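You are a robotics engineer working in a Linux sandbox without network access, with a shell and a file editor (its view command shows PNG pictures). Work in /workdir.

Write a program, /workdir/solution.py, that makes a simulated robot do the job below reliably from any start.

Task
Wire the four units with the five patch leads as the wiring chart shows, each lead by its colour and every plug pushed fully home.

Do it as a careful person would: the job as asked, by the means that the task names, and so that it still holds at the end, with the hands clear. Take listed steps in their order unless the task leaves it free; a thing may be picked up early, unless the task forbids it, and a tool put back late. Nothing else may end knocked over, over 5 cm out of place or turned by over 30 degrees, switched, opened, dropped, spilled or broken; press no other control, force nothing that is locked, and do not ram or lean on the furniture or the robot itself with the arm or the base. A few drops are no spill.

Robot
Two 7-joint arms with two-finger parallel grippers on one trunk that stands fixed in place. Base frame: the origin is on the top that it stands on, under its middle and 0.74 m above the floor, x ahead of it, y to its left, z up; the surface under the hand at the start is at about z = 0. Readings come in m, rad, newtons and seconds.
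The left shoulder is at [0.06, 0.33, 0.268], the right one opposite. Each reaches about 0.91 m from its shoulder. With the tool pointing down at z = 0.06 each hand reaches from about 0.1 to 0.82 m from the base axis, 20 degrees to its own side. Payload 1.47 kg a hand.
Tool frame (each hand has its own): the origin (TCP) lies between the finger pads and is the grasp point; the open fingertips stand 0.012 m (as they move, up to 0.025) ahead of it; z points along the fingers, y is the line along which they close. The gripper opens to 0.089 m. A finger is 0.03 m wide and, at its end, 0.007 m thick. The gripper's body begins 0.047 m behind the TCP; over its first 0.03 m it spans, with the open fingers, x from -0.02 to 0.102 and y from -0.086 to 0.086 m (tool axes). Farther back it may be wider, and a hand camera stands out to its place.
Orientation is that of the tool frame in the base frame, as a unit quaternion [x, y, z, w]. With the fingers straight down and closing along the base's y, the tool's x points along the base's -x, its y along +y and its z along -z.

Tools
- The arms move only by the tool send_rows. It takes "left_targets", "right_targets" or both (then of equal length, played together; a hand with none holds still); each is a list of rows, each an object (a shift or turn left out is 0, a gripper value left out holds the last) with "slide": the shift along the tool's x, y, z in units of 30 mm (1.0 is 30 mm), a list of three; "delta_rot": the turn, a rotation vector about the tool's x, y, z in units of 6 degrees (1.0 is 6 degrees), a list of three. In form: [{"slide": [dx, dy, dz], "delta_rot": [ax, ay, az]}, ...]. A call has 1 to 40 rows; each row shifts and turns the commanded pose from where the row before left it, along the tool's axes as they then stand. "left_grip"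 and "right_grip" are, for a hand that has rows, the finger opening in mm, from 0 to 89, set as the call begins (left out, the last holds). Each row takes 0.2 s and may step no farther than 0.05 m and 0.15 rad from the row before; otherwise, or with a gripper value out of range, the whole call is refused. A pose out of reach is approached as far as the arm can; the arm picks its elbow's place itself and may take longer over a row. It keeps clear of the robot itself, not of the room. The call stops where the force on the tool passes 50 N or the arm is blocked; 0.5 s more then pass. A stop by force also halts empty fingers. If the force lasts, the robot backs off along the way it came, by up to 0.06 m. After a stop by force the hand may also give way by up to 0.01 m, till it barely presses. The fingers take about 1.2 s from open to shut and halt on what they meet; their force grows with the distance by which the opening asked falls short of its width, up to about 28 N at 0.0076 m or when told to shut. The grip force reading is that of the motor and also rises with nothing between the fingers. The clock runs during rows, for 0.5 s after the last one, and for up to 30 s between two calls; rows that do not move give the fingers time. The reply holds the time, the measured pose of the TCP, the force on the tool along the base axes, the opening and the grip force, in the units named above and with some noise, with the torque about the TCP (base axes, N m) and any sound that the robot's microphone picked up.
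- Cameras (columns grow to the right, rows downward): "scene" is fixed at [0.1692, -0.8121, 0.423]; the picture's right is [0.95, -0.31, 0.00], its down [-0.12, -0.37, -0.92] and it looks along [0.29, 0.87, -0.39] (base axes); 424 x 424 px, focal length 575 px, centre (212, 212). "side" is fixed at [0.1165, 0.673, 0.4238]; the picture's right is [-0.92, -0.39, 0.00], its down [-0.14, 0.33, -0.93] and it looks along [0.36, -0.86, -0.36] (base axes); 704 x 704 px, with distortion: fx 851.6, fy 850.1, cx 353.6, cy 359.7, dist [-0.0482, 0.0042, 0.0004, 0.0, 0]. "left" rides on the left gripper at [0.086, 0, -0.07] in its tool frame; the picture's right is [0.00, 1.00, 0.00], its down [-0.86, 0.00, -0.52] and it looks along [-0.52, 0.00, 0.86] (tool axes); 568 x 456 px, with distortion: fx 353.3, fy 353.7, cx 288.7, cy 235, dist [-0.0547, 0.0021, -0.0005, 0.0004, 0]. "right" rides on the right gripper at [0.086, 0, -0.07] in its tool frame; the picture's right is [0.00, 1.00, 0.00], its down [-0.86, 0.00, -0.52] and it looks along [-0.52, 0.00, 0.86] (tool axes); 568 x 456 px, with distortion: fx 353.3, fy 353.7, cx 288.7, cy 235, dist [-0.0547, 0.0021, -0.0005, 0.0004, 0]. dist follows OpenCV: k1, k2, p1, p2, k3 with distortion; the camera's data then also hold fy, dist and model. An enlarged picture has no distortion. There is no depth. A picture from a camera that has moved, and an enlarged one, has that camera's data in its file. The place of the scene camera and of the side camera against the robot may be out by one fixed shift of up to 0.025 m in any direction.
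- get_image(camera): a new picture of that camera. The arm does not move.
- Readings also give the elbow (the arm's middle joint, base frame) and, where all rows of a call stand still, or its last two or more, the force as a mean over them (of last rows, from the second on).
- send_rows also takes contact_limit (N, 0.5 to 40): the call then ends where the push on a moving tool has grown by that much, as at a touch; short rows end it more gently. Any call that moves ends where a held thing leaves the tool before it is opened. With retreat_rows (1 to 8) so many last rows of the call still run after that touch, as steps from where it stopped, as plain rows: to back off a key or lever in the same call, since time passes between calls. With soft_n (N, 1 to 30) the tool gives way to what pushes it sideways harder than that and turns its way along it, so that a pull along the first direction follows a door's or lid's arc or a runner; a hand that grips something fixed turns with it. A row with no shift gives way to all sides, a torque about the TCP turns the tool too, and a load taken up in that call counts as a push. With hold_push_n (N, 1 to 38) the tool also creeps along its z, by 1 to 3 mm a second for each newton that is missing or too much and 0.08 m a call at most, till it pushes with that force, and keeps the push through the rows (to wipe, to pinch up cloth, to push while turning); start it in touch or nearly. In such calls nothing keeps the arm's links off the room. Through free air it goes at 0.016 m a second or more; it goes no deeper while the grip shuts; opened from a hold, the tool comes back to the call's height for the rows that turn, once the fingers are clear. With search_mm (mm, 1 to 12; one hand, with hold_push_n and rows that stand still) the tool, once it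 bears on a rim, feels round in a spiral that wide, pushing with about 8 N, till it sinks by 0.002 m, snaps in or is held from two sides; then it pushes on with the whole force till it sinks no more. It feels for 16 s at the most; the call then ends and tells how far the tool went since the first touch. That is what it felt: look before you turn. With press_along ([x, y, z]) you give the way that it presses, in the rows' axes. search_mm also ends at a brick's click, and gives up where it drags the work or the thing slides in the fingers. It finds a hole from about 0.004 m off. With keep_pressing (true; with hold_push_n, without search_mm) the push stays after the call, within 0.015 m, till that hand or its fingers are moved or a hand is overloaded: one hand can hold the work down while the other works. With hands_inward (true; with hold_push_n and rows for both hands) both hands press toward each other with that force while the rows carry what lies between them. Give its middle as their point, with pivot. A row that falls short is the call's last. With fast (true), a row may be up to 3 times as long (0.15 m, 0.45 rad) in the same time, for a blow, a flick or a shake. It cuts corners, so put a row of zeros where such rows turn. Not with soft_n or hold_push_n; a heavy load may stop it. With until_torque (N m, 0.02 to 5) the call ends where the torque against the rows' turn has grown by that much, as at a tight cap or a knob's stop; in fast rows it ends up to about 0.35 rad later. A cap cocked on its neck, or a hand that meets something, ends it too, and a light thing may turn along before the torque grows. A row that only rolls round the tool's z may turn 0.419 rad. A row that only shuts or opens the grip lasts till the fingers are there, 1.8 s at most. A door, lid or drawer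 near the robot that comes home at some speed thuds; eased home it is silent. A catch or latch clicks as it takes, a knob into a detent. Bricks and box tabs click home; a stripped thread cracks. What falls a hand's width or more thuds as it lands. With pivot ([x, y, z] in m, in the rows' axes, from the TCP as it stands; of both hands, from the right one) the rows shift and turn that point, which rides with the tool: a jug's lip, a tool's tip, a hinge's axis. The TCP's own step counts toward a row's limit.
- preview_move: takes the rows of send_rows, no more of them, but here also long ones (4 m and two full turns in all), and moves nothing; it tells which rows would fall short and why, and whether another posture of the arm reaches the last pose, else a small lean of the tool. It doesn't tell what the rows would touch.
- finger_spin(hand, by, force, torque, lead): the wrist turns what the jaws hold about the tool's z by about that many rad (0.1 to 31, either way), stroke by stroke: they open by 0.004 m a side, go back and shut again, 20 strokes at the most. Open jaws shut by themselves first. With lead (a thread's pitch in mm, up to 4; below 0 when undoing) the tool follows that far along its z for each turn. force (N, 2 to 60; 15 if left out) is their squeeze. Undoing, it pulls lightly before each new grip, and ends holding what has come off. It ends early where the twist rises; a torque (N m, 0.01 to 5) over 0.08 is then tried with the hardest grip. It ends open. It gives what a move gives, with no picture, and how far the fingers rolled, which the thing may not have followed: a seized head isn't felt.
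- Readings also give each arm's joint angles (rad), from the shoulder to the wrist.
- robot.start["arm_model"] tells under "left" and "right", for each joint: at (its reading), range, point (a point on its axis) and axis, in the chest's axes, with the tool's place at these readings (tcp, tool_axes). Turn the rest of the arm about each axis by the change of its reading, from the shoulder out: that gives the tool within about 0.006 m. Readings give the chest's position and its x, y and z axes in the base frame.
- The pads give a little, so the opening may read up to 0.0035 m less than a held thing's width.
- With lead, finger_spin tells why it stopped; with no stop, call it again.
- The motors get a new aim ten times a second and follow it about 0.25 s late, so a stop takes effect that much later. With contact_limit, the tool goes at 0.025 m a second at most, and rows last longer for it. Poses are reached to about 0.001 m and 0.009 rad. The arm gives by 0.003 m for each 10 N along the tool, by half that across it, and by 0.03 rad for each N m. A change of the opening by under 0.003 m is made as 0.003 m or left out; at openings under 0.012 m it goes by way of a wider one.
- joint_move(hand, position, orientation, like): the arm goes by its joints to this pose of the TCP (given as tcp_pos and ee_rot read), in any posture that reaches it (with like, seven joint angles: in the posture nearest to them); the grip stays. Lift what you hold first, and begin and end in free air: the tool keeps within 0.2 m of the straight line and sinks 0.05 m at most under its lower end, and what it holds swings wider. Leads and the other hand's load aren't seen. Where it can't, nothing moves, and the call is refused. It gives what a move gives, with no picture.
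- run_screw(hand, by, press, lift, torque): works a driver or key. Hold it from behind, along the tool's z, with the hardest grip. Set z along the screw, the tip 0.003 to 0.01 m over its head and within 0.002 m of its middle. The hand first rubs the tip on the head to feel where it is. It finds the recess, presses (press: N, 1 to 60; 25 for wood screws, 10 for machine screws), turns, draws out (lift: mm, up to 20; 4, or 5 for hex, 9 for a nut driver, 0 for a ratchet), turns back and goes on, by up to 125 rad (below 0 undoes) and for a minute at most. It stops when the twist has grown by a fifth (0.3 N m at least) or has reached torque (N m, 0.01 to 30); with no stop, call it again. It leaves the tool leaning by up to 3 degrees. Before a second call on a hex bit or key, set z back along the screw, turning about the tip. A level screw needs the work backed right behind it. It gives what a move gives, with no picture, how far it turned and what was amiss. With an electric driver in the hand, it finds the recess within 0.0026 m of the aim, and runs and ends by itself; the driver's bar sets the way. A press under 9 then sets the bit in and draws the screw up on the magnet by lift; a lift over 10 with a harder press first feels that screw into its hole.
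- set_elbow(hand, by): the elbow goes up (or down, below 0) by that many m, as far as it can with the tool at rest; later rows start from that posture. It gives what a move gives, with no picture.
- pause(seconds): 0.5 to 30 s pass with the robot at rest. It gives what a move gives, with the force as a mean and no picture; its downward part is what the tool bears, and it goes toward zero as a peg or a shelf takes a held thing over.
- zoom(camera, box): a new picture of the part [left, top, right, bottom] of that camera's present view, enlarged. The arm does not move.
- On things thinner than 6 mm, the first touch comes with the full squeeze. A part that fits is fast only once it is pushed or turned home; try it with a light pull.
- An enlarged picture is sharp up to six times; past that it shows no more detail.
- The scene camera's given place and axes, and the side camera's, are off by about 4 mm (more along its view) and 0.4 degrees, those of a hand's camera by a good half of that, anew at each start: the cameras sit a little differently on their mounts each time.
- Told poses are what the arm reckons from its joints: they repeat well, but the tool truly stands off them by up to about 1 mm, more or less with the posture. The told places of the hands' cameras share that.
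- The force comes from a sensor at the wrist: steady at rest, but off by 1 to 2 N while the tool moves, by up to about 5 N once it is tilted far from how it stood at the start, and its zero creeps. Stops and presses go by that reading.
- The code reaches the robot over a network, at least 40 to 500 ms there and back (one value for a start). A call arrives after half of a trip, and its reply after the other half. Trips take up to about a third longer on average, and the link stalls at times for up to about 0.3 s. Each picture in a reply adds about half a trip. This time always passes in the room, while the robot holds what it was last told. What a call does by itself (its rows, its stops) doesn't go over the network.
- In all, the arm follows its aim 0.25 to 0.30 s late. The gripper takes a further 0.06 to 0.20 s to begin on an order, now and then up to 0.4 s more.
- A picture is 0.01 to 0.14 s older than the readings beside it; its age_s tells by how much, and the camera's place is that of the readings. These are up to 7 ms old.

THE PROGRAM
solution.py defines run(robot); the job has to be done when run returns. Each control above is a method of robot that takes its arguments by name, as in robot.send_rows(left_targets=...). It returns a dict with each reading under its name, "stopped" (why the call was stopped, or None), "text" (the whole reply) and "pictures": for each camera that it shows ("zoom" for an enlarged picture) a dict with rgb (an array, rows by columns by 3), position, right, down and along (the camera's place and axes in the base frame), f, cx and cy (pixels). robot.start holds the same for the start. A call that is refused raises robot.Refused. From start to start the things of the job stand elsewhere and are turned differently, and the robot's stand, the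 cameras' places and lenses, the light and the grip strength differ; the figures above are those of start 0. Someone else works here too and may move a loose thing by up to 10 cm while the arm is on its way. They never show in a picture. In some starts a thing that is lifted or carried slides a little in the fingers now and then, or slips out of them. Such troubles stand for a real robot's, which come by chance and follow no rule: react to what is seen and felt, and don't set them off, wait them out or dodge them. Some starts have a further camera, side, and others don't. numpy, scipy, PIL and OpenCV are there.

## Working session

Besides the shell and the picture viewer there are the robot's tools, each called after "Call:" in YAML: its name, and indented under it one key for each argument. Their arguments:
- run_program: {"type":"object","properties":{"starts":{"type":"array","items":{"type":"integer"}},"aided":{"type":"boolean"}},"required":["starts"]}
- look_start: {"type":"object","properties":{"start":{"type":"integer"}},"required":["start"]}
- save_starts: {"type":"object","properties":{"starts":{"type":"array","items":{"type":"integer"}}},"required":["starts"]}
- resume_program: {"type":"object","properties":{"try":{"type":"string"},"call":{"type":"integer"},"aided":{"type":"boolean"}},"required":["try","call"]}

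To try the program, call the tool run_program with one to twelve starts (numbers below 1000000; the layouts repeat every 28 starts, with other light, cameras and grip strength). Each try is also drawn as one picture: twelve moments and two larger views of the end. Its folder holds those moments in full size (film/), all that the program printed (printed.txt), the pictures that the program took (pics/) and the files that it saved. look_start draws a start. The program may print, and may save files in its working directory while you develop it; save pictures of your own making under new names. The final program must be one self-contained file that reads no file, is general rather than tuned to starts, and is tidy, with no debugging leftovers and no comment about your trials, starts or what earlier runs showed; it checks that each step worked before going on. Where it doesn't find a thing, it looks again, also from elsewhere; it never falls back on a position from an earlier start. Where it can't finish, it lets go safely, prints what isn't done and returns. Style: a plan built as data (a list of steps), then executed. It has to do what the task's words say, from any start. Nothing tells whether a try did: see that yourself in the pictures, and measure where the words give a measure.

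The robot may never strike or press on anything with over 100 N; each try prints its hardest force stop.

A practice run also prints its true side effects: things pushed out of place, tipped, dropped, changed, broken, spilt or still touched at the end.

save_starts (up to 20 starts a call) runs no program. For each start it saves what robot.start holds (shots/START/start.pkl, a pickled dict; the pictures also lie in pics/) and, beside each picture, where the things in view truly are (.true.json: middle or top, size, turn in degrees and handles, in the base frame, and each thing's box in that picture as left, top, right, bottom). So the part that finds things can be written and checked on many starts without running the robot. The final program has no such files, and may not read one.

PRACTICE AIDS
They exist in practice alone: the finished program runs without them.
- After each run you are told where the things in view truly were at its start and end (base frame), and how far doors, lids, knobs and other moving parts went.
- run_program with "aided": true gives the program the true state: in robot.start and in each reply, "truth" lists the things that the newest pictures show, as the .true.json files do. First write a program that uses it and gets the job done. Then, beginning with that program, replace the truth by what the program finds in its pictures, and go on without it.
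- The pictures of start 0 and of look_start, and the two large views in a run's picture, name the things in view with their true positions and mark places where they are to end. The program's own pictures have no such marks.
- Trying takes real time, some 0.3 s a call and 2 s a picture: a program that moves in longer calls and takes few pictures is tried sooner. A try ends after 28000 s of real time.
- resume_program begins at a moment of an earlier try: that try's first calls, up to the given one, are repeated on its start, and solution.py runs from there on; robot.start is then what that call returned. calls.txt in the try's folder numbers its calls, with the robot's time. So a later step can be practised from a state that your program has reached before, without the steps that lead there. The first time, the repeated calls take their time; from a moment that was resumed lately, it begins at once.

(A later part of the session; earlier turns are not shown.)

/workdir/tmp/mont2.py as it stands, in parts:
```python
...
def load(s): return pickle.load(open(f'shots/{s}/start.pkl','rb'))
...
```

View /workdir/runs/007_start0/film.png

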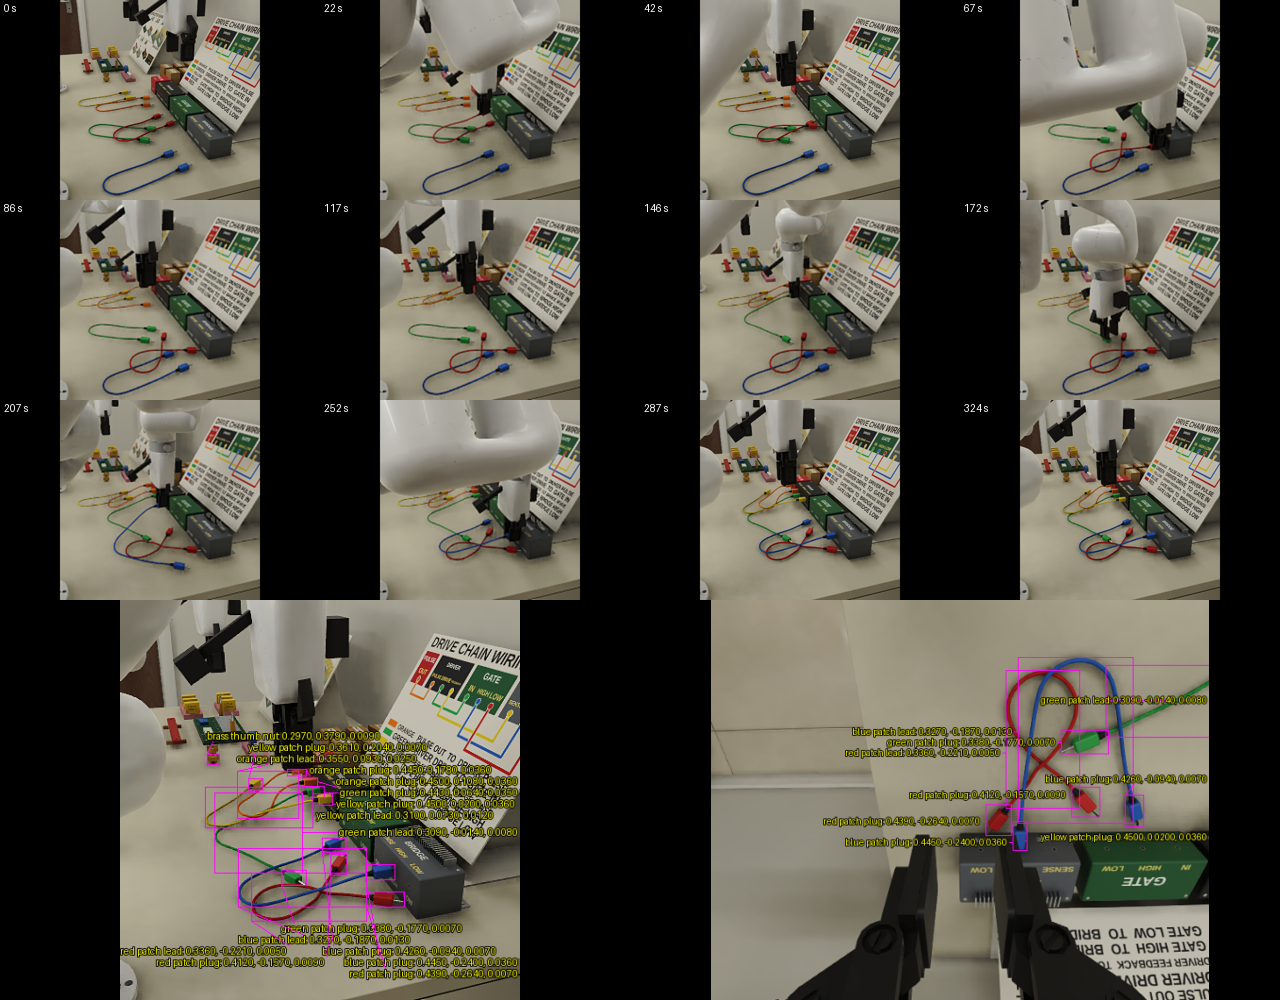

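```bash
cd /workdir && cat > src/10_vision.py <<'E'
"""Wire the four units with the five patch leads as the wiring chart shows.

The hands' cameras find the sockets, read the chart and find the plugs. From these a plan is built, one
step for each lead. Each plug is taken from above, measured in the fingers, pushed home and checked.
"""
import itertools
from collections import Counter, deque
from dataclasses import dataclass

import cv2
import numpy as np
from scipy.ndimage import gaussian_filter1d, map_coordinates
from scipy.optimize import least_squares
from scipy.signal import find_peaks
from scipy.spatial.transform import Rotation

MM = 1e-3
DEG = np.pi / 180
UP = np.array([0.0, 0.0, 1.0])
SIDE = {"left": 1, "right": -1}

# The labels of pixels: a lead's colour (by its hue in degrees), dark, plain or hidden.
HUES = {"red": (-14, 10), "orange": (15, 36), "yellow": (44, 66), "green": (115, 160), "blue": (205, 240)}
COLOURS = list(HUES)
DARK = len(COLOURS)
PLAIN = DARK + 1
HIDDEN = -1

# A lead. A plug's frame lies in the middle of its body, with x along the pin.
BODY_HALF = np.array([13.0, 7.0, 7.0]) * MM
BODY_ROUND = 2.5 * MM
PIN_LENGTH = 14 * MM
BOOT_END = -23 * MM
BOOT_RADII = (4.45 * MM, 2.8 * MM)
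CORD_RADIUS = 2 * MM
CORD_LENGTH = 0.36

# The units.
SOCKET_HEIGHT = 36 * MM
RING_RADIUS = 2.5 * MM
UNIT_HEIGHT = 58 * MM
UNIT_DEPTH = 75 * MM
UNIT_MARGIN = 28 * MM

# The gripper, in the tool frame.
CAMERA_MOUNT = np.array([0.0854, 0.0, -0.0696])
CAMERA_AXES = np.array([[0.0, 1.0, 0.0], [-0.8561, 0.0, -0.5168], [-0.5168, 0.0, 0.8561]])
FINGER_HALF = 15 * MM
OPEN_TIP = 12 * MM
SHUT_TIP = 24.7 * MM


class Trouble(Exception):
    """A step did not work."""


# ---------------------------------------------------------------- geometry

def unit(v):
    return v / np.linalg.norm(v, axis=-1, keepdims=True)


def wrap(angle):
    return (angle + np.pi) % (2 * np.pi) - np.pi


def turn(axis, angle):
    return Rotation.from_euler(axis, angle).as_matrix()


def heading(yaw):
    return np.stack([np.cos(yaw), np.sin(yaw), np.zeros_like(yaw)], -1)


def grid(*axes):
    return np.stack(np.meshgrid(*axes, indexing="ij"), -1).reshape(-1, len(axes))


def apart(a, b):
    """The level distance between points."""
    return np.linalg.norm((np.asarray(a) - b)[..., :2], axis=-1)


@dataclass(eq=False)
class Pose:
    p: np.ndarray
    R: np.ndarray

    def __matmul__(self, other):
        return Pose(self.p + self.R @ other.p, self.R @ other.R)

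    def inverse(self):
        return Pose(-self.R.T @ self.p, self.R.T)

    def apply(self, points):
        return np.asarray(points) @ self.R.T + self.p

    def shifted(self, shift):
        return Pose(self.p + shift, self.R)

    def at_height(self, z):
        return self.shifted((z - self.p[2]) * UP)

    def nudged(self, change):
        """This pose, shifted and turned along its own axes."""
        return self @ Pose(np.asarray(change[:3], float), Rotation.from_rotvec(change[3:]).as_matrix())

    @property
    def yaw(self):
        return np.arctan2(-self.R[0, 1], self.R[1, 1])

    @property
    def tilt(self):
        """Of a tool: how far its fingers lean forward."""
        return np.arctan2(self.R[:, 2] @ heading(self.yaw), -self.R[2, 2])


def level_pose(p, yaw):
    return Pose(np.array(p, float), turn("z", yaw))


def tool_pose(p, yaw=0.0, tilt=0.0):
    """The tool pointing down with its camera behind it, headed along yaw, its fingers leaning forward by tilt."""
    return Pose(np.array(p, float), turn("z", yaw) @ turn("y", np.pi - tilt))


def body_points():
    around = np.unique(unit(grid(*[np.linspace(0, 1, 3)] * 3)[1:]).round(6), axis=0)
    corner = BODY_HALF - BODY_ROUND + BODY_ROUND * around
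    return np.vstack([corner * signs for signs in itertools.product((-1, 1), repeat=3)])


def ring_points(x, radius, count=16):
    angle = np.arange(count) * 2 * np.pi / count
    return np.c_[np.full(count, x), radius * np.cos(angle), radius * np.sin(angle)]


BODY = body_points()
BOOT = np.vstack([ring_points(-BODY_HALF[0], BOOT_RADII[0]), ring_points(BOOT_END, BOOT_RADII[1])])
PIN_TIP = np.array([BODY_HALF[0] + PIN_LENGTH, 0, 0])


# ---------------------------------------------------------------- pictures

def table_colour(rgb):
    pixels = rgb.reshape(-1, 3)[::7].astype(np.float32)
    high, low = pixels.max(1), pixels.min(1)
    pale = (high - low < 0.36 * high) & (high > 0.5 * np.percentile(high, 95))
    return np.median(pixels[pale] if pale.any() else pixels, axis=0) + 1e-3


def sample(image, pixels):
    if image.ndim == 3:
        return np.stack([sample(image[..., channel], pixels) for channel in range(3)], -1)
    return map_coordinates(image, [pixels[..., 1], pixels[..., 0]], order=1, mode="nearest")


class View:
    """A picture from a hand's camera, balanced on the table's colour, with a label for each pixel."""

    def __init__(self, picture, tcp, mount, white=None):
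        u, _, vt = np.linalg.svd(np.array([picture[axis] for axis in ("right", "down", "along")], float))
        self.R = u @ vt
        self.tool = Pose(np.array(tcp, float), self.R.T @ CAMERA_AXES)
        self.p = self.tool.apply(mount)
        self.f = np.array([picture["f"], picture.get("fy", picture["f"])], float)
        self.centre = np.array([picture["cx"], picture["cy"]], float)
        self.dist = np.array(picture.get("dist", np.zeros(5)), float)
        self.white = table_colour(picture["rgb"]) if white is None else white
        self.rgb = cv2.GaussianBlur((picture["rgb"] / self.white).astype(np.float32), (0, 0), 0.6)
        hue, saturation, self.value = cv2.split(cv2.cvtColor(self.rgb, cv2.COLOR_RGB2HSV))
        hue = (hue + 60) % 360 - 60
        vivid = (saturation > 0.42) & (self.value * saturation > 0.17)
        self.labels = np.where(self.value < 0.42, DARK, PLAIN).astype(np.int8)
        for index, (low, high) in enumerate(HUES.values()):
            self.labels[vivid & (hue > low) & (hue < high)] = index

    def project(self, points):
        local = (np.asarray(points) - self.p) @ self.R.T
        xy = np.clip(local[..., :2] / np.maximum(local[..., 2:], 1e-3), -1.5, 1.5)
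        x, y = xy[..., 0], xy[..., 1]
        k1, k2, p1, p2, k3 = self.dist
        r2 = x * x + y * y
        radial = 1 + r2 * (k1 + r2 * (k2 + r2 * k3))
        bent = np.stack([x * radial + 2 * p1 * x * y + p2 * (r2 + 2 * x * x),
                         y * radial + p1 * (r2 + 2 * y * y) + 2 * p2 * x * y], -1)
        return bent * self.f + self.centre

    def back_project(self, pixels, z):
        """The points at this height that these pixels show."""
        matrix = np.array([[self.f[0], 0, self.centre[0]], [0, self.f[1], self.centre[1]], [0, 0, 1]])
        xy = cv2.undistortPoints(np.asarray(pixels, float).reshape(-1, 1, 2), matrix, self.dist)[:, 0]
        rays = np.c_[xy, np.ones(len(xy))] @ self.R
        return self.p + rays * (z - self.p[2]) / np.minimum(rays[:, 2:], -1e-3)

    def scale(self, point):
        """Pixels per metre at that point."""
        return self.f[0] / max((point - self.p) @ self.R[2], 0.01)

    def label_of(self, pixels):
        u, v = np.rint(pixels[..., 0]).astype(int), np.rint(pixels[..., 1]).astype(int)
        height, width = self.labels.shape
        inside = (u >= 0) & (u < width) & (v >= 0) & (v < height)
        return np.where(inside, self.labels[np.clip(v, 0, height - 1), np.clip(u, 0, width - 1)], HIDDEN)

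    def label_at(self, points):
        return self.label_of(self.project(points))

    def hull(self, points):
        return cv2.convexHull(self.project(points).astype(np.float32))

    def hide(self, points):
        """Leave out what the convex solid with these corners covers."""
        cv2.fillConvexPoly(self.labels, np.rint(self.hull(points)).astype(np.int32), HIDDEN)

    def hide_fingers(self, opening):
        tip = SHUT_TIP if opening < 0.06 else OPEN_TIP + 2 * MM
        across = (-FINGER_HALF - MM, FINGER_HALF + MM)
        for side in (-1, 1):
            pad = grid(across, side * (opening / 2 + np.array([-MM, 15 * MM])), (tip + MM, tip - 42 * MM))
            link = grid(across, side * (opening / 2 + np.array([0, 55 * MM])), [tip - 70 * MM])
            self.hide(self.tool.apply(pad))
            self.hide(self.tool.apply(np.vstack([pad[1::2], link])))


def shares(views, points, label):
    """Of the points along the last axis but one: the part that shows this label where seen, and the part seen."""
    labels = np.array([view.label_at(points) for view in views])
    seen = (labels != HIDDEN).mean((0, -1))
    return (labels == label).mean((0, -1)) / np.maximum(seen, 1e-6), seen


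def find_mount(pictures, opening):
    """Where a camera truly sits on its gripper, from the outlines of the open fingers in its pictures."""
    picture = dict(pictures[0], rgb=np.max([each["rgb"] for each in pictures], axis=0))
    picture.update(zip(("right", "down", "along"), CAMERA_AXES))
    view = View(picture, np.zeros(3), CAMERA_MOUNT)
    marks = []
    for side in (-1, 1):
        y = side * opening / 2
        marks += [([x, y, OPEN_TIP], [1, 0, 0], [0, 0, 1]) for x in np.linspace(-9, 10, 12) * MM]
        marks += [([-FINGER_HALF, y, z], [0, 0, 1], [-1, 0, 0]) for z in np.linspace(-18, 6, 16) * MM]
        marks += [([FINGER_HALF, y + side * out, OPEN_TIP], [0, 1, 0], [1, 0, 1])
                  for out in np.linspace(3.4, 5.6, 6) * MM]
    points, along, outward = (np.array(column, float) for column in zip(*marks))
    shift = np.zeros(3)
    for reach in (24, 8, 3):
        pixels = view.project(points - shift)
        normals = unit(view.project(points - shift + along * MM) - pixels)[:, ::-1] * [-1, 1]
        normals *= np.sign(((view.project(points - shift + outward * MM) - pixels) * normals).sum(1))[:, None]
        lines = pixels[:, None] + np.arange(-reach - 3, reach + 3.1, 0.25)[:, None] * normals[:, None]
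        profiles = sample(view.value, lines)
        on_finger = np.maximum.accumulate(profiles, 1)[:, :-22] < 0.42
        rise = gaussian_filter1d(profiles, 3, axis=1, order=1)[:, 11:-11] * on_finger
        found = rise.max(1) > 0.012
        if found.mean() < 0.5:
            raise Trouble("the fingers do not stand out in the hand's pictures")
        edges = lines[np.arange(len(lines)), rise.argmax(1) + 11]
        fit = least_squares(lambda x: ((view.project(points - x * MM) - edges) * normals).sum(1)[found],
                            shift / MM, loss="cauchy", f_scale=0.5)
        shift = fit.x * MM
    if np.median(abs(fit.fun)) > 0.7:
        raise Trouble("the fingers' outlines do not fit")
    return CAMERA_MOUNT + shift

E
cat > src/20_find.py <<'E'

# ---------------------------------------------------------------- the units and the chart

@dataclass
class Rack:
    """The row of units: its sockets from left to right, and the way into them."""
    sockets: np.ndarray
    yaw: float

    def seat(self, socket):
        """The pose of a plug that is home in this socket."""
        return level_pose(self.sockets[socket] - BODY_HALF[0] * heading(self.yaw), self.yaw)

    def depth(self, points):
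        """How far these points lie beyond the units' faces."""
        return (points - self.sockets.mean(0)) @ heading(self.yaw)

    def solid(self, count=2):
        length = apart(self.sockets[0], self.sockets[-1])
        box = grid(np.linspace(0, UNIT_DEPTH, 2 + count // 8), np.linspace(-UNIT_MARGIN, length + UNIT_MARGIN, count),
                   (0, UNIT_HEIGHT))
        return level_pose(self.sockets[-1] * [1, 1, 0], self.yaw).apply(box)


def ring_scores(view, centres):
    """How much a socket, a bright ring round a dark hole, stands out at each of these places."""
    ring, hole, face = (sample(view.value, view.project(centres[:, None] + ring_points(0, radius, count)))
                        for radius, count in ((RING_RADIUS, 16), (0.8 * MM, 4), (4.4 * MM, 16)))
    ring, face = ring.reshape(-1, 4, 4).mean(2), face.reshape(-1, 4, 4).mean(2)
    evenness = face.max(1) - face.min(1)
    return (ring - np.maximum(hole.max(1)[:, None], 0.7 * face)).min(1) - 0.5 * evenness


def best_ring(view, near, reach):
    """The best socket within reach of a point at the sockets' height, and its score."""
    for step, span in ((0.5 * MM, reach), (0.1 * MM, 0.5 * MM)):
        offsets = np.arange(-span, span + step / 2, step)
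        centres = near + grid(offsets, offsets, [0])
        scores = ring_scores(view, centres)
        near = centres[scores.argmax()]
    return near, scores.max()


def find_rings(view):
    """Places at the sockets' height where the view shows something like a socket, with their scores."""
    hollow = cv2.morphologyEx(view.value, cv2.MORPH_BLACKHAT, np.ones((7, 7)))
    hollow = cv2.GaussianBlur(hollow, (0, 0), 1.2)
    peaks = (hollow == cv2.dilate(hollow, np.ones((5, 5)))) & (hollow > 0.05) & (view.labels != HIDDEN)
    places = view.back_project(np.argwhere(peaks)[:, ::-1], SOCKET_HEIGHT)
    places = places[apart(places, view.p) < 0.33]
    rings = [best_ring(view, place, 1.5 * MM) for place in places[ring_scores(view, places) > -0.1]]
    return [(place, score) for place, score in rings if score > 0.03]


def find_rack(views, count):
    """The straight row of that many sockets that these views show."""
    rings = [ring for view in views for ring in find_rings(view)]
    if len(rings) < count:
        raise Trouble("too few sockets are seen")
    places, scores = (np.array(column) for column in zip(*rings))
    lines = grid(places[:, 0], np.arange(-8, 8.1, 0.25) * DEG)
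    offsets = heading(lines[:, 1]) @ places.T
    offsets -= (np.repeat(places, len(lines) // len(places), 0) * heading(lines[:, 1])).sum(1)[:, None]
    on_line = abs(offsets) < 2.5 * MM
    best = on_line[(on_line @ np.sqrt(scores)).argmax()]
    order = np.argsort(-places[best, 1])
    places, scores = places[best][order], scores[best][order]
    groups = np.split(np.arange(len(places)), np.flatnonzero(np.diff(places[:, 1]) < -8 * MM) + 1)
    if len(groups) != count:
        raise Trouble(f"{len(groups)} sockets are seen, not {count}")
    sockets = np.array([np.average(places[group], axis=0, weights=scores[group]) for group in groups])
    slope, offset = np.polyfit(sockets[:, 1], sockets[:, 0], 1)
    sockets[:, 0] = offset + slope * sockets[:, 1]
    return Rack(sockets, -np.arctan(slope))


def read_chart(view):
    """The colours of the lines that leave the chart's terminals, from left to right."""
    votes = Counter()
    for row in view.labels[:, ::-1]:
        runs = [(label, len(list(run))) for label, run in itertools.groupby(row)]
        lines = tuple(COLOURS[label] for label, length in runs if 0 <= label < DARK and 2 <= length <= 9)
        if sorted(lines) == sorted(COLOURS * 2):
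            votes[lines] += 1
    if not votes or max(votes.values()) < max(4, 0.7 * votes.total()):
        raise Trouble("the chart cannot be read")
    return votes.most_common(1)[0][0]


# ---------------------------------------------------------------- plugs and cords

ON_BODY = grid((-10, -5, 0, 5, 10), (-4.5, 0, 4.5), [2]) * MM
ON_BOOT = grid((-16.5, -19, -21), (-1.5, 1.5), [0.5]) * MM
ON_CORD = grid((-27, -31), [0], [-0.5]) * MM
BESIDE = np.vstack([grid((-9, 0, 9), (-13.5, 13.5), [0]), grid([20], (-4, 4), [0]), grid([-21], (-8, 8), [0])]) * MM


def outline(view, pose, shape, count):
    """Points of a convex shape on its outline in the view, with the outward normals in the picture."""
    pixels = view.project(pose.apply(shape))
    start = cv2.convexHull(pixels.astype(np.float32), returnPoints=False)[:, 0]
    end = np.roll(start, -1)
    edges = pixels[end] - pixels[start]
    lengths = np.linalg.norm(edges, axis=1) + 1e-9
    along = (np.arange(count) + 0.5) / count * lengths.sum()
    k = np.searchsorted(np.cumsum(lengths), along)
    part = (1 - (np.cumsum(lengths)[k] - along) / lengths[k])[:, None]
    points = shape[start[k]] * (1 - part) + shape[end[k]] * part
    normals = edges[k][:, ::-1] * [1, -1] / lengths[k][:, None]
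    outward = ((pixels[start[k]] - pixels.mean(0)) * normals).sum(1) > 0
    return points, np.where(outward[:, None], normals, -normals)


def match_edges(view, pose, shape, label, others, reach, count):
    """Where the outline of a shape truly lies: the nearest step, along each normal, from its label to any other.
    Returns the shape's points, the normals, the edges found, and how many points could be seen at all."""
    points, normals = outline(view, pose, shape, count)
    pixels = view.project(pose.apply(points))
    scale = view.scale(pose.p)
    hull = view.hull(pose.apply(others))
    free = np.array([cv2.pointPolygonTest(hull, (float(u), float(v)), True) < -0.3 * MM * scale for u, v in pixels])
    free &= view.label_of(pixels) != HIDDEN
    points, normals, pixels = points[free], normals[free], pixels[free]
    step = max(0.25, 0.04 * MM * scale)
    rim = int(max(1.5, 0.7 * MM * scale) / step)
    half = int(reach * scale / step) + rim
    offsets = np.arange(-half, half + 1) * step
    lines = pixels[:, None] + offsets[:, None] * normals[:, None]
    labels = view.label_of(lines)
    total = np.cumsum(np.where(labels == HIDDEN, 0.5, labels == label), axis=1)
    contrast = (2 * total[:, rim:-rim] - total[:, :-2 * rim] - total[:, 2 * rim:]) / rim
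    best = np.argmax(contrast - 0.3 * abs(offsets[rim:-rim]) / (reach * scale), axis=1)
    rows = np.arange(len(best))
    found = contrast[rows, best] > 0.7
    colours = sample(view.rgb, lines[rows[:, None], best[:, None] + np.arange(2 * rim + 1)])
    change = colours[:, -1:] - colours[:, :1]
    share = ((colours - colours[:, :1]) * change).sum(2) / ((change * change).sum(2) + 1e-6)
    middle = offsets[best] + step * ((1 - np.clip(share, 0, 1)).sum(1) - 0.5)
    edges = pixels + middle[:, None] * normals
    return points[found], normals[found], edges[found], len(found)


def fit_plug(views, colour, guess, freedom):
    """Lay the outlines of a plug's body and boot on the views. freedom is how far each of the guess's
    six coordinates may be out. Returns the pose and the share of the body's outline that agrees with it."""
    views = [view for view in views if (view.label_at(guess.apply(ON_BODY)) != HIDDEN).mean() > 0.3]
    if not views:
        return guess, 0.0
    change = np.zeros(6)
    for reach in np.array([4, 2, 1.2]) * MM:
        pose = guess.nudged(change * freedom)
        bodies = [(view, *match_edges(view, pose, BODY, COLOURS.index(colour), BOOT, reach, 60)) for view in views]
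        boots = [(view, *match_edges(view, pose, BOOT, DARK, BODY * 0.9, reach, 20)) for view in views]

        def misses(x, matches):
            trial = guess.nudged(x * freedom)
            return np.concatenate([((view.project(trial.apply(points)) - edges) * normals).sum(1) / view.scale(pose.p)
                                   for view, points, normals, edges, _ in matches])

        def residuals(x):
            miss = misses(x, bodies + boots) / (0.25 * reach)
            return np.r_[np.sign(miss) * np.sqrt(np.log1p(miss ** 2)), x]

        change = least_squares(residuals, change, max_nfev=12).x
    agreement = (abs(misses(change, bodies)) < 0.9 * MM).sum() / max(30, sum(body[-1] for body in bodies))
    return guess.nudged(change * freedom), agreement


def plug_scores(views, colour, places, yaws):
    """How well a plug lying flat at each place, with each yaw, explains the views."""
    label = COLOURS.index(colour)

    def part(marks, wanted):
        turned = np.array([marks @ turn("z", yaw).T for yaw in yaws])
        return shares(views, places[:, None, None] + turned, wanted)

    (body, seen), (boot, _) = part(ON_BODY, label), part(ON_BOOT, DARK)
    (cord, _), (beside, room) = part(ON_CORD, label), part(BESIDE, label)
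    scores = 0.5 * body + 0.35 * boot + 0.15 * cord - 0.5 * beside
    return np.where(np.minimum(seen, room) * len(views) > 0.6, scores, 0)


def find_plugs(views, colour, rack):
    """The loose plugs of this colour in the views, the clearest first."""
    places = []
    for view in views:
        size = max(3, round(8 * MM * view.f[0] / view.p[2]))
        dense = cv2.blur((view.labels == COLOURS.index(colour)).astype(np.float32), (size, size)) > 0.75
        if dense.any():
            places.append(view.back_project(np.argwhere(dense)[::3, ::-1], BODY_HALF[2]))
    if not places:
        return []
    places = np.unique(np.rint(np.vstack(places)[:, :2] / (3 * MM)), axis=0) * 3 * MM
    places = np.c_[places, np.full(len(places), BODY_HALF[2])]
    places = places[(rack.depth(places) < UNIT_DEPTH) & (apart(places, rack.sockets.mean(0)) < 0.5)]
    yaws = np.arange(-180, 180, 12) * DEG
    scores = plug_scores(views, colour, places, yaws)
    freedom = np.array([4 * MM, 4 * MM, 0.7 * MM, 5 * DEG, 4 * DEG, 12 * DEG])
    plugs = []
    for _ in range(4):
        if not scores.size or scores.max() < 0.5:
            break
        place, yaw = np.unravel_index(scores.argmax(), scores.shape)
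        pose, agreement = fit_plug(views, colour, level_pose(places[place], yaws[yaw]), freedom)
        scores[apart(places, places[place]) < 13 * MM] = 0
        if agreement > 0.45 and all(apart(pose.p, other.p) > 12 * MM for other in plugs):
            plugs.append(pose)
    return plugs[:2]


def measure_held(view, colour, expected):
    """The pose of the plug in the fingers, from four edges along it: both ends of the boot and of the body."""
    ray = unit(expected.p - view.p)
    onward = unit(np.cross(expected.R[:, 1], -ray))
    step = 0.05 * MM
    steps = np.arange(-32 * MM, 28 * MM, step)

    def line(aside):
        return view.project(expected.p + aside * expected.R[:, 1] + steps[:, None] * onward)

    def edges(aside):
        colours = np.mean([sample(view.rgb, line(side * aside)) for side in (-1, 1)], axis=0)
        slope = np.linalg.norm(gaussian_filter1d(colours, 4, axis=0, order=1), axis=1) * MM / step
        return steps[find_peaks(slope, height=0.25, prominence=0.2)[0]]

    def nearest(candidates, place):
        if not len(candidates) or abs(candidates - place).min() > 1.2 * MM:
            raise Trouble(f"the {colour} plug is not seen in the fingers")
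        return candidates[abs(candidates - place).argmin()]

    def ends(aside, label, near):
        inside = view.label_of(line(aside)) == label
        bounds = steps[np.flatnonzero(np.diff(np.r_[False, inside[:-1], False]))].reshape(-1, 2)
        bounds = bounds[np.diff(bounds)[:, 0] > 3 * MM]
        if not len(bounds):
            raise Trouble(f"the {colour} plug is not seen in the fingers")
        return bounds[abs(bounds.mean(1) - near).argmin()]

    boot = [nearest(edges(0.6 * MM), end) for end in ends(0, DARK, -10 * MM)]
    rear = nearest(edges(5.2 * MM), ends(5.2 * MM, COLOURS.index(colour), boot[1] + 5 * MM)[0])
    fronts = edges(3.6 * MM)
    fronts = fronts[fronts > boot[1] + 11 * MM]
    if not len(fronts):
        raise Trouble(f"the {colour} plug's front is not seen")
    corner = (BODY_HALF - BODY_ROUND) * [1, 0, 1]
    marks = np.array([[BOOT_END, 0, CORD_RADIUS], [-BODY_HALF[0], 0, BOOT_RADII[0]], -corner, corner])
    seen = np.array([*boot, rear + BODY_ROUND - 0.1 * MM, fronts[0] - BODY_ROUND])

    def pose_at(x):
        return expected.nudged([x[0] * MM, 0, x[1] * MM, 0, x[2] * DEG, 0])

    def misses(x):
        rays = pose_at(x).apply(marks) - view.p
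        return rays @ onward / (rays @ ray) * np.linalg.norm(expected.p - view.p) - seen

    fit = least_squares(lambda x: np.r_[misses(x) / (0.15 * MM), x / [2.5, 0.6, 6]], np.zeros(3))
    print(np.round(seen*1000,2),np.round(misses(fit.x)*1000,2),np.round(fit.x,2))
    if abs(misses(fit.x)).max() > 0.8 * MM:
        raise Trouble(f"the {colour} plug lies oddly in the fingers")
    return pose_at(fit.x)

E
cat > tmp/dev.py <<'E'
import sys,glob,pickle,os,time
src=''.join(open(f).read() for f in sorted(glob.glob('/workdir/src/[1-8]*.py')))
exec(compile(src,'/workdir/tmp/all.py','exec')); open('/workdir/tmp/all.py','w').write(src)
np.set_printoptions(precision=2,suppress=True,linewidth=170)
def LOG(r): return pickle.load(open((glob.glob(f'/workdir/runs/{r}*')[0])+'/log.pkl','rb'))
def toolpose(e,h=None):
    h=h or e['cam']; st=e['state']; return Pose(np.array(st[h+'_tcp_pos']),Rotation.from_quat(st[h+'_ee_rot']).as_matrix())
OFF={'left':np.array([0.73,-1.21,-0.92])*MM,'right':np.array([0.58,-0.6,-1.54])*MM}
def V(e,white=None): return View(e['pic'],toolpose(e).p,CAMERA_MOUNT+OFF[e['cam']],white)
def draw(view,poses,sc=1,col=(255,255,255),pts=(),hid=False):
    im=np.clip(view.rgb*170,0,255).astype(np.uint8)
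    if hid: im[view.labels==HIDDEN]=im[view.labels==HIDDEN]//2+np.array([60,0,60],np.uint8)
    im=cv2.resize(im,None,fx=sc,fy=sc,interpolation=cv2.INTER_CUBIC)
    for pose in poses:
        for sh in (BODY,BOOT):
            hull=cv2.convexHull(view.project(pose.apply(sh)).astype(np.float32))[:,0]
            cv2.polylines(im,[(((hull+0.5)*sc-0.5)*16).round().astype(np.int32)],True,col,1,cv2.LINE_AA,4)
        cv2.circle(im,tuple(int(k) for k in ((view.project(pose.apply(PIN_TIP))+0.5)*sc-0.5).round()),2,(255,0,255),-1)
    for p in pts: cv2.circle(im,tuple(int(k) for k in ((view.project(p)+0.5)*sc-0.5).round()),2,(0,255,255),-1)
    return im
def sheet(ims,cols,out='/workdir/tmp/a.png'):
    H=max(i.shape[0] for i in ims); W=max(i.shape[1] for i in ims)
    M=np.zeros(((len(ims)+cols-1)//cols*H,cols*W,3),np.uint8)
    for k,i in enumerate(ims): M[k//cols*H:k//cols*H+i.shape[0],k%cols*W:k%cols*W+i.shape[1]]=i
    cv2.imwrite(out,M[...,::-1])
E
cat > tmp/t7.py <<'E'
exec(open('/workdir/tmp/dev.py').read())
X=[]
for s in range(28):
    d=pickle.load(open(f'shots/{s}/start.pkl','rb'))
    for h in SIDE:
        try: X.append((find_mount([d['pictures'][h]],d[h+'_width'])-CAMERA_MOUNT)/MM)
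        except Trouble as e: print(s,h,e)
X=np.array(X); print(X[:2],X.mean(0),X.std(0),abs(X).max(0))
log=LOG('006')
t=time.time()
views=[V(e) for e in log if e['name']=='front']
for v in views:
    v.hide_fingers(0.089); print([(np.round(p[:2]*1000,1).tolist(),round(float(s),2)) for p,s in find_rings(v)])
rack=find_rack(views,10); print(rack.sockets[:,:2].T*1000,rack.yaw/DEG,time.time()-t)
for e in LOG('009')[3:]: print(read_chart(V(e)))
views=[V(e) for e in log if e['name']=='top']
for v in views: v.hide_fingers(0.089); v.hide(rack.solid())
P=[]
for c in COLOURS:
    t=time.time()
    for p in find_plugs(views,c,rack): print(c,p.apply([0.0035,0,0])*1000,round(p.yaw/DEG-90,1),round(time.time()-t,2)); P.append(p)
sheet([draw(v,P,hid=True) for v in views],3)
E
python3 tmp/t7.py
```

```text
[[-0.24 -0.84 -1.34]
 [-0.16 -0.48 -1.19]] [-0.29  0.04  0.65] [1.95 1.26 2.23] [6.05 2.63 4.75]
[([298.0, 73.3], 0.12), ([301.3, 73.8], 0.09), ([305.1, 74.2], 0.08), ([311.6, 74.9], 0.07), ([314.9, 75.1], 0.11), ([319.2, 69.9], 0.03), ([320.5, 75.4], 0.11), ([322.3, 70.0], 0.04), ([321.6, 75.4], 0.1), ([329.2, 75.6], 0.1), ([329.6, 75.6], 0.1), ([332.6, 75.2], 0.06), ([341.7, 74.3], 0.03), ([393.9, -11.2], 0.09), ([429.0, -60.5], 0.11), ([430.7, 162.0], 0.07), ([429.6, 80.2], 0.35), ([429.6, 105.1], 0.05), ([430.3, 172.9], 0.24), ([430.6, 112.7], 0.09), ([431.1, 166.1], 0.08), ([454.6, -83.5], 0.18), ([455.3, -40.9], 0.17), ([455.7, 21.6], 0.24), ([455.7, 64.7], 0.27), ([455.9, 107.8], 0.22), ([456.2, 176.5], 0.08), ([514.5, 203.5], 0.09), ([539.6, 83.9], 0.13)]
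[([295.4, -322.7], 0.07), ([298.1, -268.5], 0.09), ([301.7, -267.8], 0.08), ([302.2, -321.2], 0.04), ([304.5, -272.2], 0.05), ([306.0, -266.7], 0.09), ([306.6, -272.0], 0.06), ([306.9, -272.0], 0.07), ([306.0, -266.7], 0.1), ([308.4, -266.0], 0.08), ([312.8, -270.8], 0.07), ([316.5, -264.2], 0.07), ([316.5, -264.2], 0.07), ([323.7, -262.6], 0.04), ([322.2, -269.2], 0.07), ([324.3, -269.2], 0.04), ([338.7, -254.6], 0.04), ([346.0, -252.9], 0.04), ([367.3, -256.1], 0.1), ([429.6, -142.5], 0.15), ([430.0, -277.6], 0.38), ([429.9, -272.7], 0.14), ([430.0, -242.2], 0.17), ([429.6, -147.5], 0.36), ([430.3, -111.7], 0.18), ([455.8, -90.2], 0.15), ([455.7, -283.4], 0.17), ([456.0, -240.1], 0.19), ([455.7, -196.6], 0.17), ([456.0, -133.4], 0.16), ([514.1, -288.5], 0.04), ([540.7, -251.4], 0.04), ([540.5, -239.7], 0.13)]
[([300.8, -167.4], 0.04), ([316.0, -161.2], 0.03), ([354.9, -129.4], 0.05), ([360.5, -132.5], 0.12), ([367.7, -230.6], 0.1), ([393.3, -53.3], 0.05), ([430.0, -258.4], 0.36), ([430.8, -223.7], 0.09), ([429.9, -128.3], 0.41), ([429.9, -123.4], 0.15), ([429.5, 49.3], 0.27), ([429.8, -253.5], 0.14), ([430.5, -92.8], 0.17), ([455.8, -280.9], 0.15), ([455.7, -237.8], 0.14), ([455.9, -194.6], 0.16), ([455.8, -131.5], 0.21), ([455.8, -88.0], 0.21), ([455.9, -44.5], 0.18), ([455.8, 18.5], 0.2), ([455.8, 61.9], 0.15), ([514.0, -131.9], 0.09)]
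[([295.7, -66.4], 0.06), ([339.2, -125.8], 0.03), ([347.2, -92.8], 0.03), ([430.3, -111.5], 0.38), ([430.0, -106.4], 0.12), ([431.0, -76.5], 0.12), ([430.1, 65.9], 0.32), ([430.2, 159.1], 0.22), ([431.2, -158.7], 0.04), ([430.2, 91.0], 0.07), ([430.6, 98.8], 0.03), ([429.9, 151.9], 0.03), ([456.8, -193.5], 0.15), ([455.9, -129.5], 0.17), ([456.2, 175.8], 0.09), ([456.3, -86.9], 0.16), ([456.4, -43.3], 0.2), ([456.3, 19.8], 0.25), ([456.3, 63.4], 0.2), ([456.3, 106.8], 0.16), ([513.9, 94.0], 0.06), ([540.1, 58.2], 0.07), ([540.2, 105.4], 0.25)]Traceback (most recent call last):
  File "/workdir/tmp/t7.py", line 14, in <module>
    rack=find_rack(views,10); print(rack.sockets[:,:2].T*1000,rack.yaw/DEG,time.time()-t)
  File "/workdir/tmp/all.py", line 335, in find_rack
    raise Trouble(f"{len(groups)} sockets are seen, not {count}")
Trouble: 16 sockets are seen, not 10
```

View /workdir/tmp/a.png

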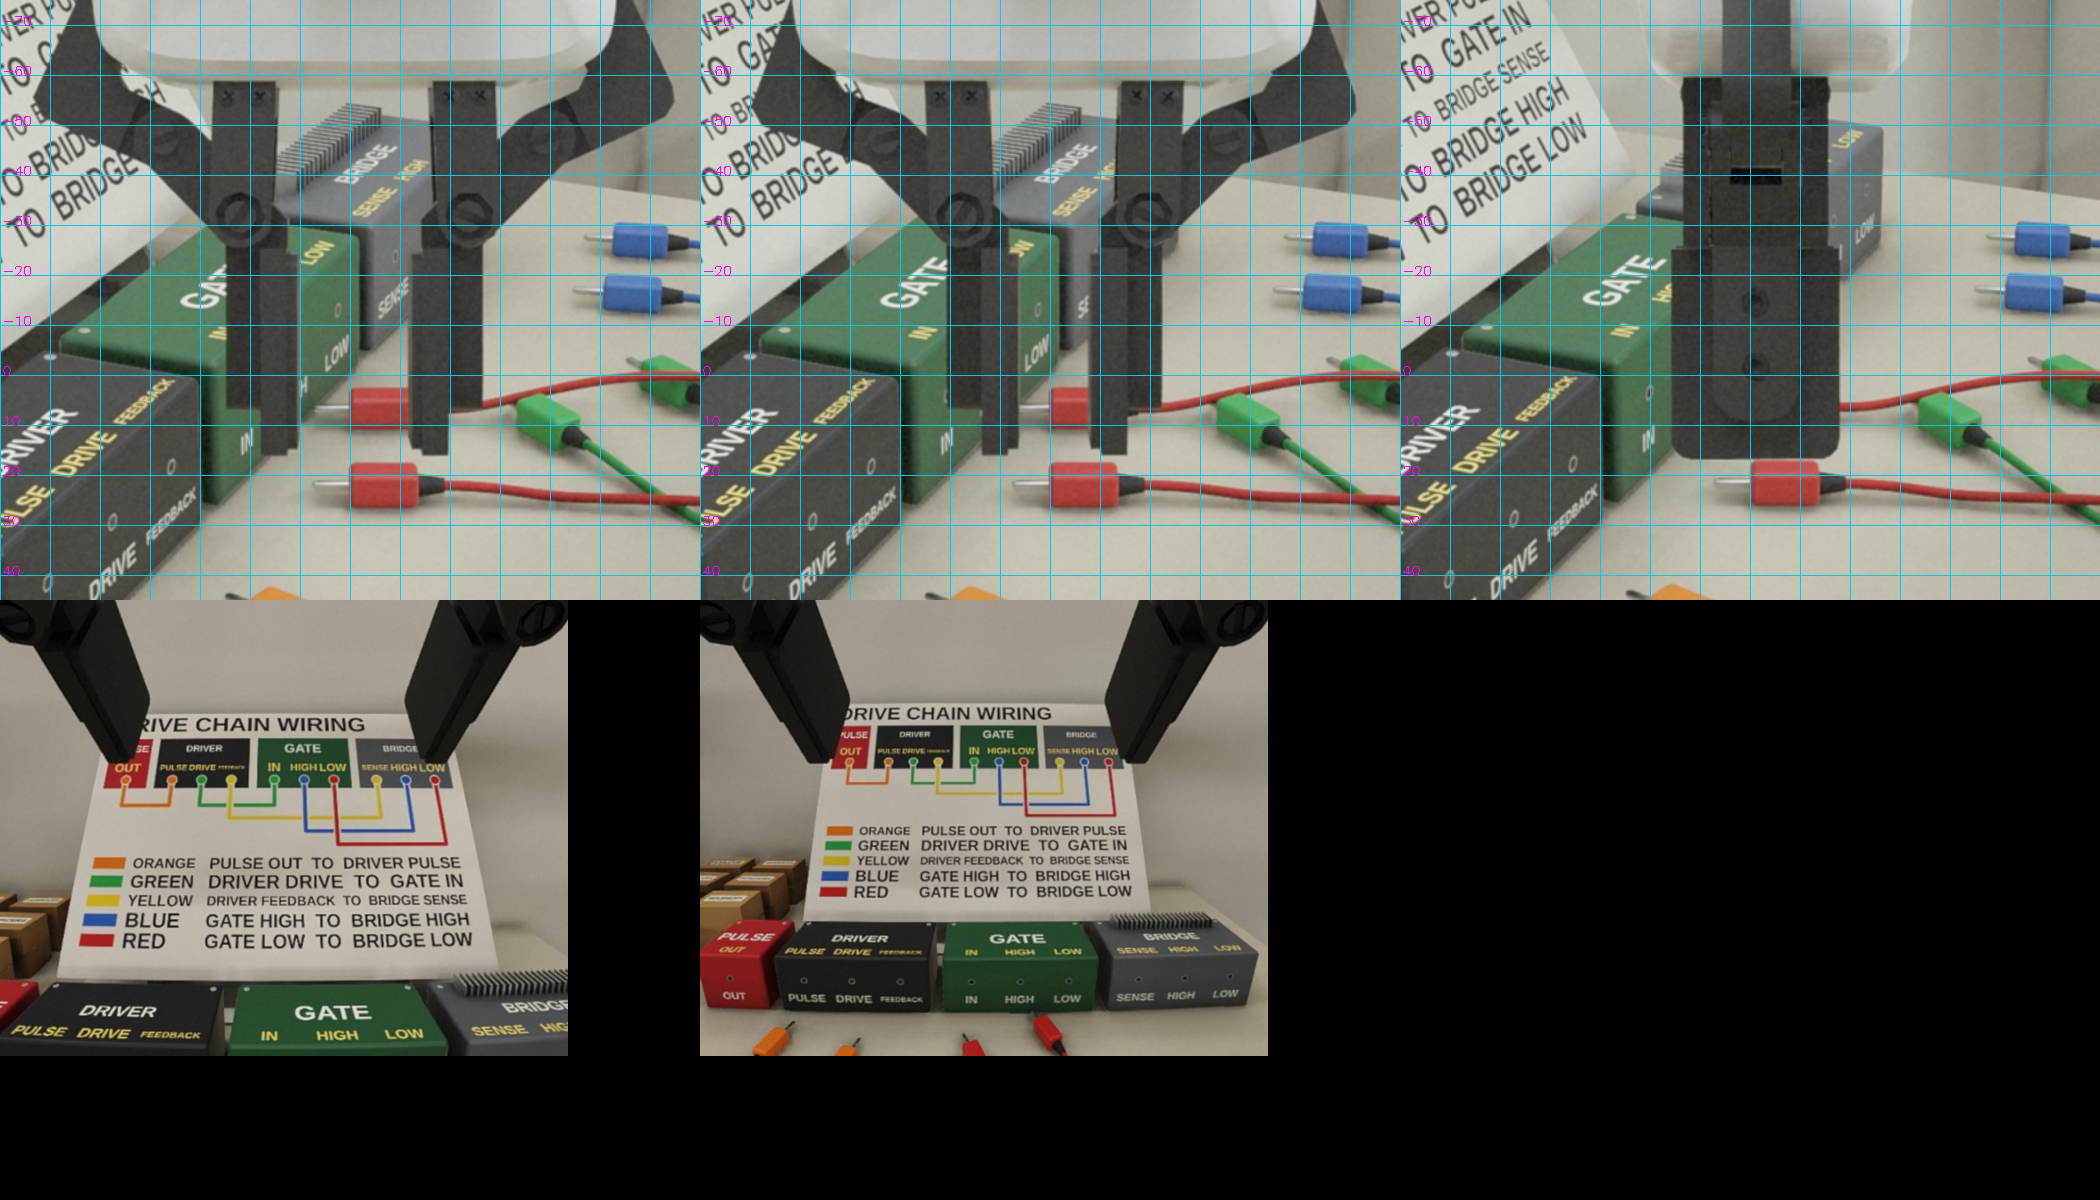

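```bash
cd /workdir && python3 - <<'E'
import re
s=open('src/20_find.py').read()
a=s.index('def ring_scores'); b=s.index('def read_chart')
new='''def ring_scores(view, centres):
    """How much a socket, a pale ring round a dark hole, stands out at each of these places."""
    ring, hole, face = (sample(view.paleness, view.project(centres[:, None] + ring_points(0, radius, count)))
                        for radius, count in ((RING_RADIUS, 16), (0.8 * MM, 4), (4.6 * MM, 16)))
    ring = ring.reshape(-1, 8, 2).mean(2)
    around = np.maximum(hole.max(1), 0.7 * face.mean(1))
    return (ring.min(1) + ring.mean(1)) / 2 - around - 1.5 * face.std(1)


def best_ring(view, near, reach):
    """The best socket within reach of a point, at that point's height, and its score."""
    for step, span in ((0.5 * MM, reach), (0.1 * MM, 0.5 * MM)):
        offsets = np.arange(-span, span + step / 2, step)
        centres = near + grid(offsets, offsets, [0])
        scores = ring_scores(view, centres)
        near = centres[scores.argmax()]
    return near, scores.max()


def find_rings(view):
    """Places at the sockets' height where the view shows something like a socket."""
    hollow = cv2.GaussianBlur(cv2.morphologyEx(view.paleness, cv2.MORPH_BLACKHAT, np.ones((7, 7))), (0, 0), 1.2)
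    peaks = (hollow == cv2.dilate(hollow, np.ones((5, 5)))) & (hollow > 0.03) & (view.labels != HIDDEN)
    places = view.back_project(np.argwhere(peaks)[:, ::-1], SOCKET_HEIGHT)
    places = places[apart(places, view.p) < 0.33]
    rings = [best_ring(view, place, 1.5 * MM) for place in places[ring_scores(view, places) > -0.1]]
    print([(np.round(p[:2]*1000,1).tolist(),round(float(s),2)) for p,s in rings if s>0.02])
    return [place for place, score in rings if score > 0.04]


def crossing(eyes, targets):
    """The point nearest to the lines of sight from these eyes to these targets."""
    rays = unit(targets - eyes)
    across = np.eye(3) - rays[:, :, None] * rays[:, None, :]
    return np.linalg.solve(across.sum(0), (across @ eyes[:, :, None]).sum(0))[:, 0]


def find_rack(views, count):
    """The straight row of that many sockets, each seen in two views or more."""
    rings = sorted(((place, view.p) for view in views for place in find_rings(view)), key=lambda ring: -ring[0][1])
    if len(rings) < 2 * count:
        raise Trouble("too few sockets are seen")
    places, eyes = (np.array(column) for column in zip(*rings))
    rows = {tuple(np.flatnonzero(abs((places - place) @ heading(yaw)) < 3 * MM))
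            for place in places for yaw in np.arange(-8, 8.1, 0.25) * DEG}
    for row in map(np.array, sorted(rows, key=len, reverse=True)):
        groups = np.split(row, np.flatnonzero(np.diff(places[row, 1]) < -9 * MM) + 1)
        groups = [group for group in groups if np.ptp(eyes[group, 1]) > 0.03]
        if len(groups) != count:
            continue
        sockets = np.array([crossing(eyes[group], places[group]) for group in groups])
        if np.diff(sockets[:, 1]).max() < -0.025 and abs(sockets[:, 2] - SOCKET_HEIGHT).max() < 10 * MM:
            print(sockets.T*1000)
            slope, offset = np.polyfit(sockets[:, 1], sockets[:, 0], 1)
            y = sockets[:, 1]
            return Rack(np.c_[offset + slope * y, y, np.full(count, SOCKET_HEIGHT)], -np.arctan(slope))
    raise Trouble(f"no row of {count} sockets is seen")


'''
open('src/20_find.py','w').write(s[:a]+new+s[b:])
s=open('src/10_vision.py').read()
s=s.replace('''        hue = (hue + 60) % 360 - 60
''','''        self.paleness = self.rgb.min(2)
        hue = (hue + 60) % 360 - 60
''')
open('src/10_vision.py','w').write(s)
s=open('tmp/dev.py').read()
s=s.replace("[0.73,-1.21,-0.92]","[-0.24,-0.84,-1.34]").replace("[0.58,-0.6,-1.54]","[-0.16,-0.48,-1.19]")
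open('tmp/dev.py','w').write(s)
s=open('tmp/t7.py').read()
s=s.replace("; print([(np.round(p[:2]*1000,1).tolist(),round(float(s),2)) for p,s in find_rings(v)])","").replace("range(28)","range(1)")
open('tmp/t7.py','w').write(s)
E
python3 tmp/t7.py
```

```text
[[-0.24 -0.84 -1.34]
 [-0.16 -0.48 -1.19]] [-0.2  -0.66 -1.27] [0.04 0.18 0.07] [0.24 0.84 1.34]
[([431.3, 80.5], 0.1), ([432.0, 173.6], 0.15), ([456.7, -84.3], 0.15), ([457.1, -41.4], 0.17), ([457.6, 21.5], 0.22), ([457.8, 64.8], 0.29), ([457.8, 108.2], 0.22), ([458.2, 177.4], 0.18), ([516.1, 73.2], 0.07), ([517.6, 119.1], 0.05)]
[([430.7, -277.4], 0.17), ([430.7, -147.2], 0.2), ([456.4, -90.4], 0.21), ([456.6, -283.3], 0.15), ([456.5, -240.1], 0.18), ([456.5, -196.6], 0.17), ([456.6, -133.6], 0.23)]
[([430.7, -258.3], 0.12), ([430.7, -128.2], 0.2), ([430.2, 49.5], 0.02), ([456.9, -281.0], 0.14), ([456.5, -237.6], 0.14), ([456.6, 62.3], 0.19), ([456.8, -194.5], 0.16), ([456.8, -131.3], 0.22), ([456.7, -87.9], 0.21), ([456.8, -44.6], 0.19), ([456.6, 18.6], 0.2), ([514.7, -131.7], 0.04)]
[([431.0, -111.4], 0.17), ([430.8, 66.0], 0.04), ([431.0, 159.2], 0.08), ([457.3, -193.0], 0.15), ([456.9, -129.6], 0.16), ([457.0, 176.0], 0.19), ([457.2, -86.6], 0.2), ([457.0, -43.1], 0.25), ([457.0, 20.0], 0.23), ([457.0, 63.5], 0.2), ([457.1, 106.9], 0.17)]
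[[ 459.16  459.87  459.28  459.7   460.04  460.09  460.1   460.07  460.41  460.35]
 [ 177.78  108.31   64.39   20.47  -43.53  -87.52 -131.59 -195.7  -239.88 -283.85]
 [  35.03   34.48   34.65   34.34   34.06   33.9    33.9    34.     33.54   33.72]]
[[ 459.34  459.51  459.61  459.72  459.87  459.97  460.07  460.23  460.33  460.43]
 [ 177.78  108.31   64.39   20.47  -43.53  -87.52 -131.59 -195.7  -239.88 -283.85]] 0.13542912814710403 0.23532485961914062
('orange', 'orange', 'green', 'yellow', 'green', 'blue', 'red', 'yellow', 'blue', 'red')Traceback (most recent call last):
  File "/workdir/tmp/t7.py", line 15, in <module>
    for e in LOG('009')[3:]: print(read_chart(V(e)))
                                   ~~~~~~~~~~^^^^^^
  File "/workdir/tmp/all.py", line 359, in read_chart
    raise Trouble("the chart cannot be read")
Trouble: the chart cannot be read
```

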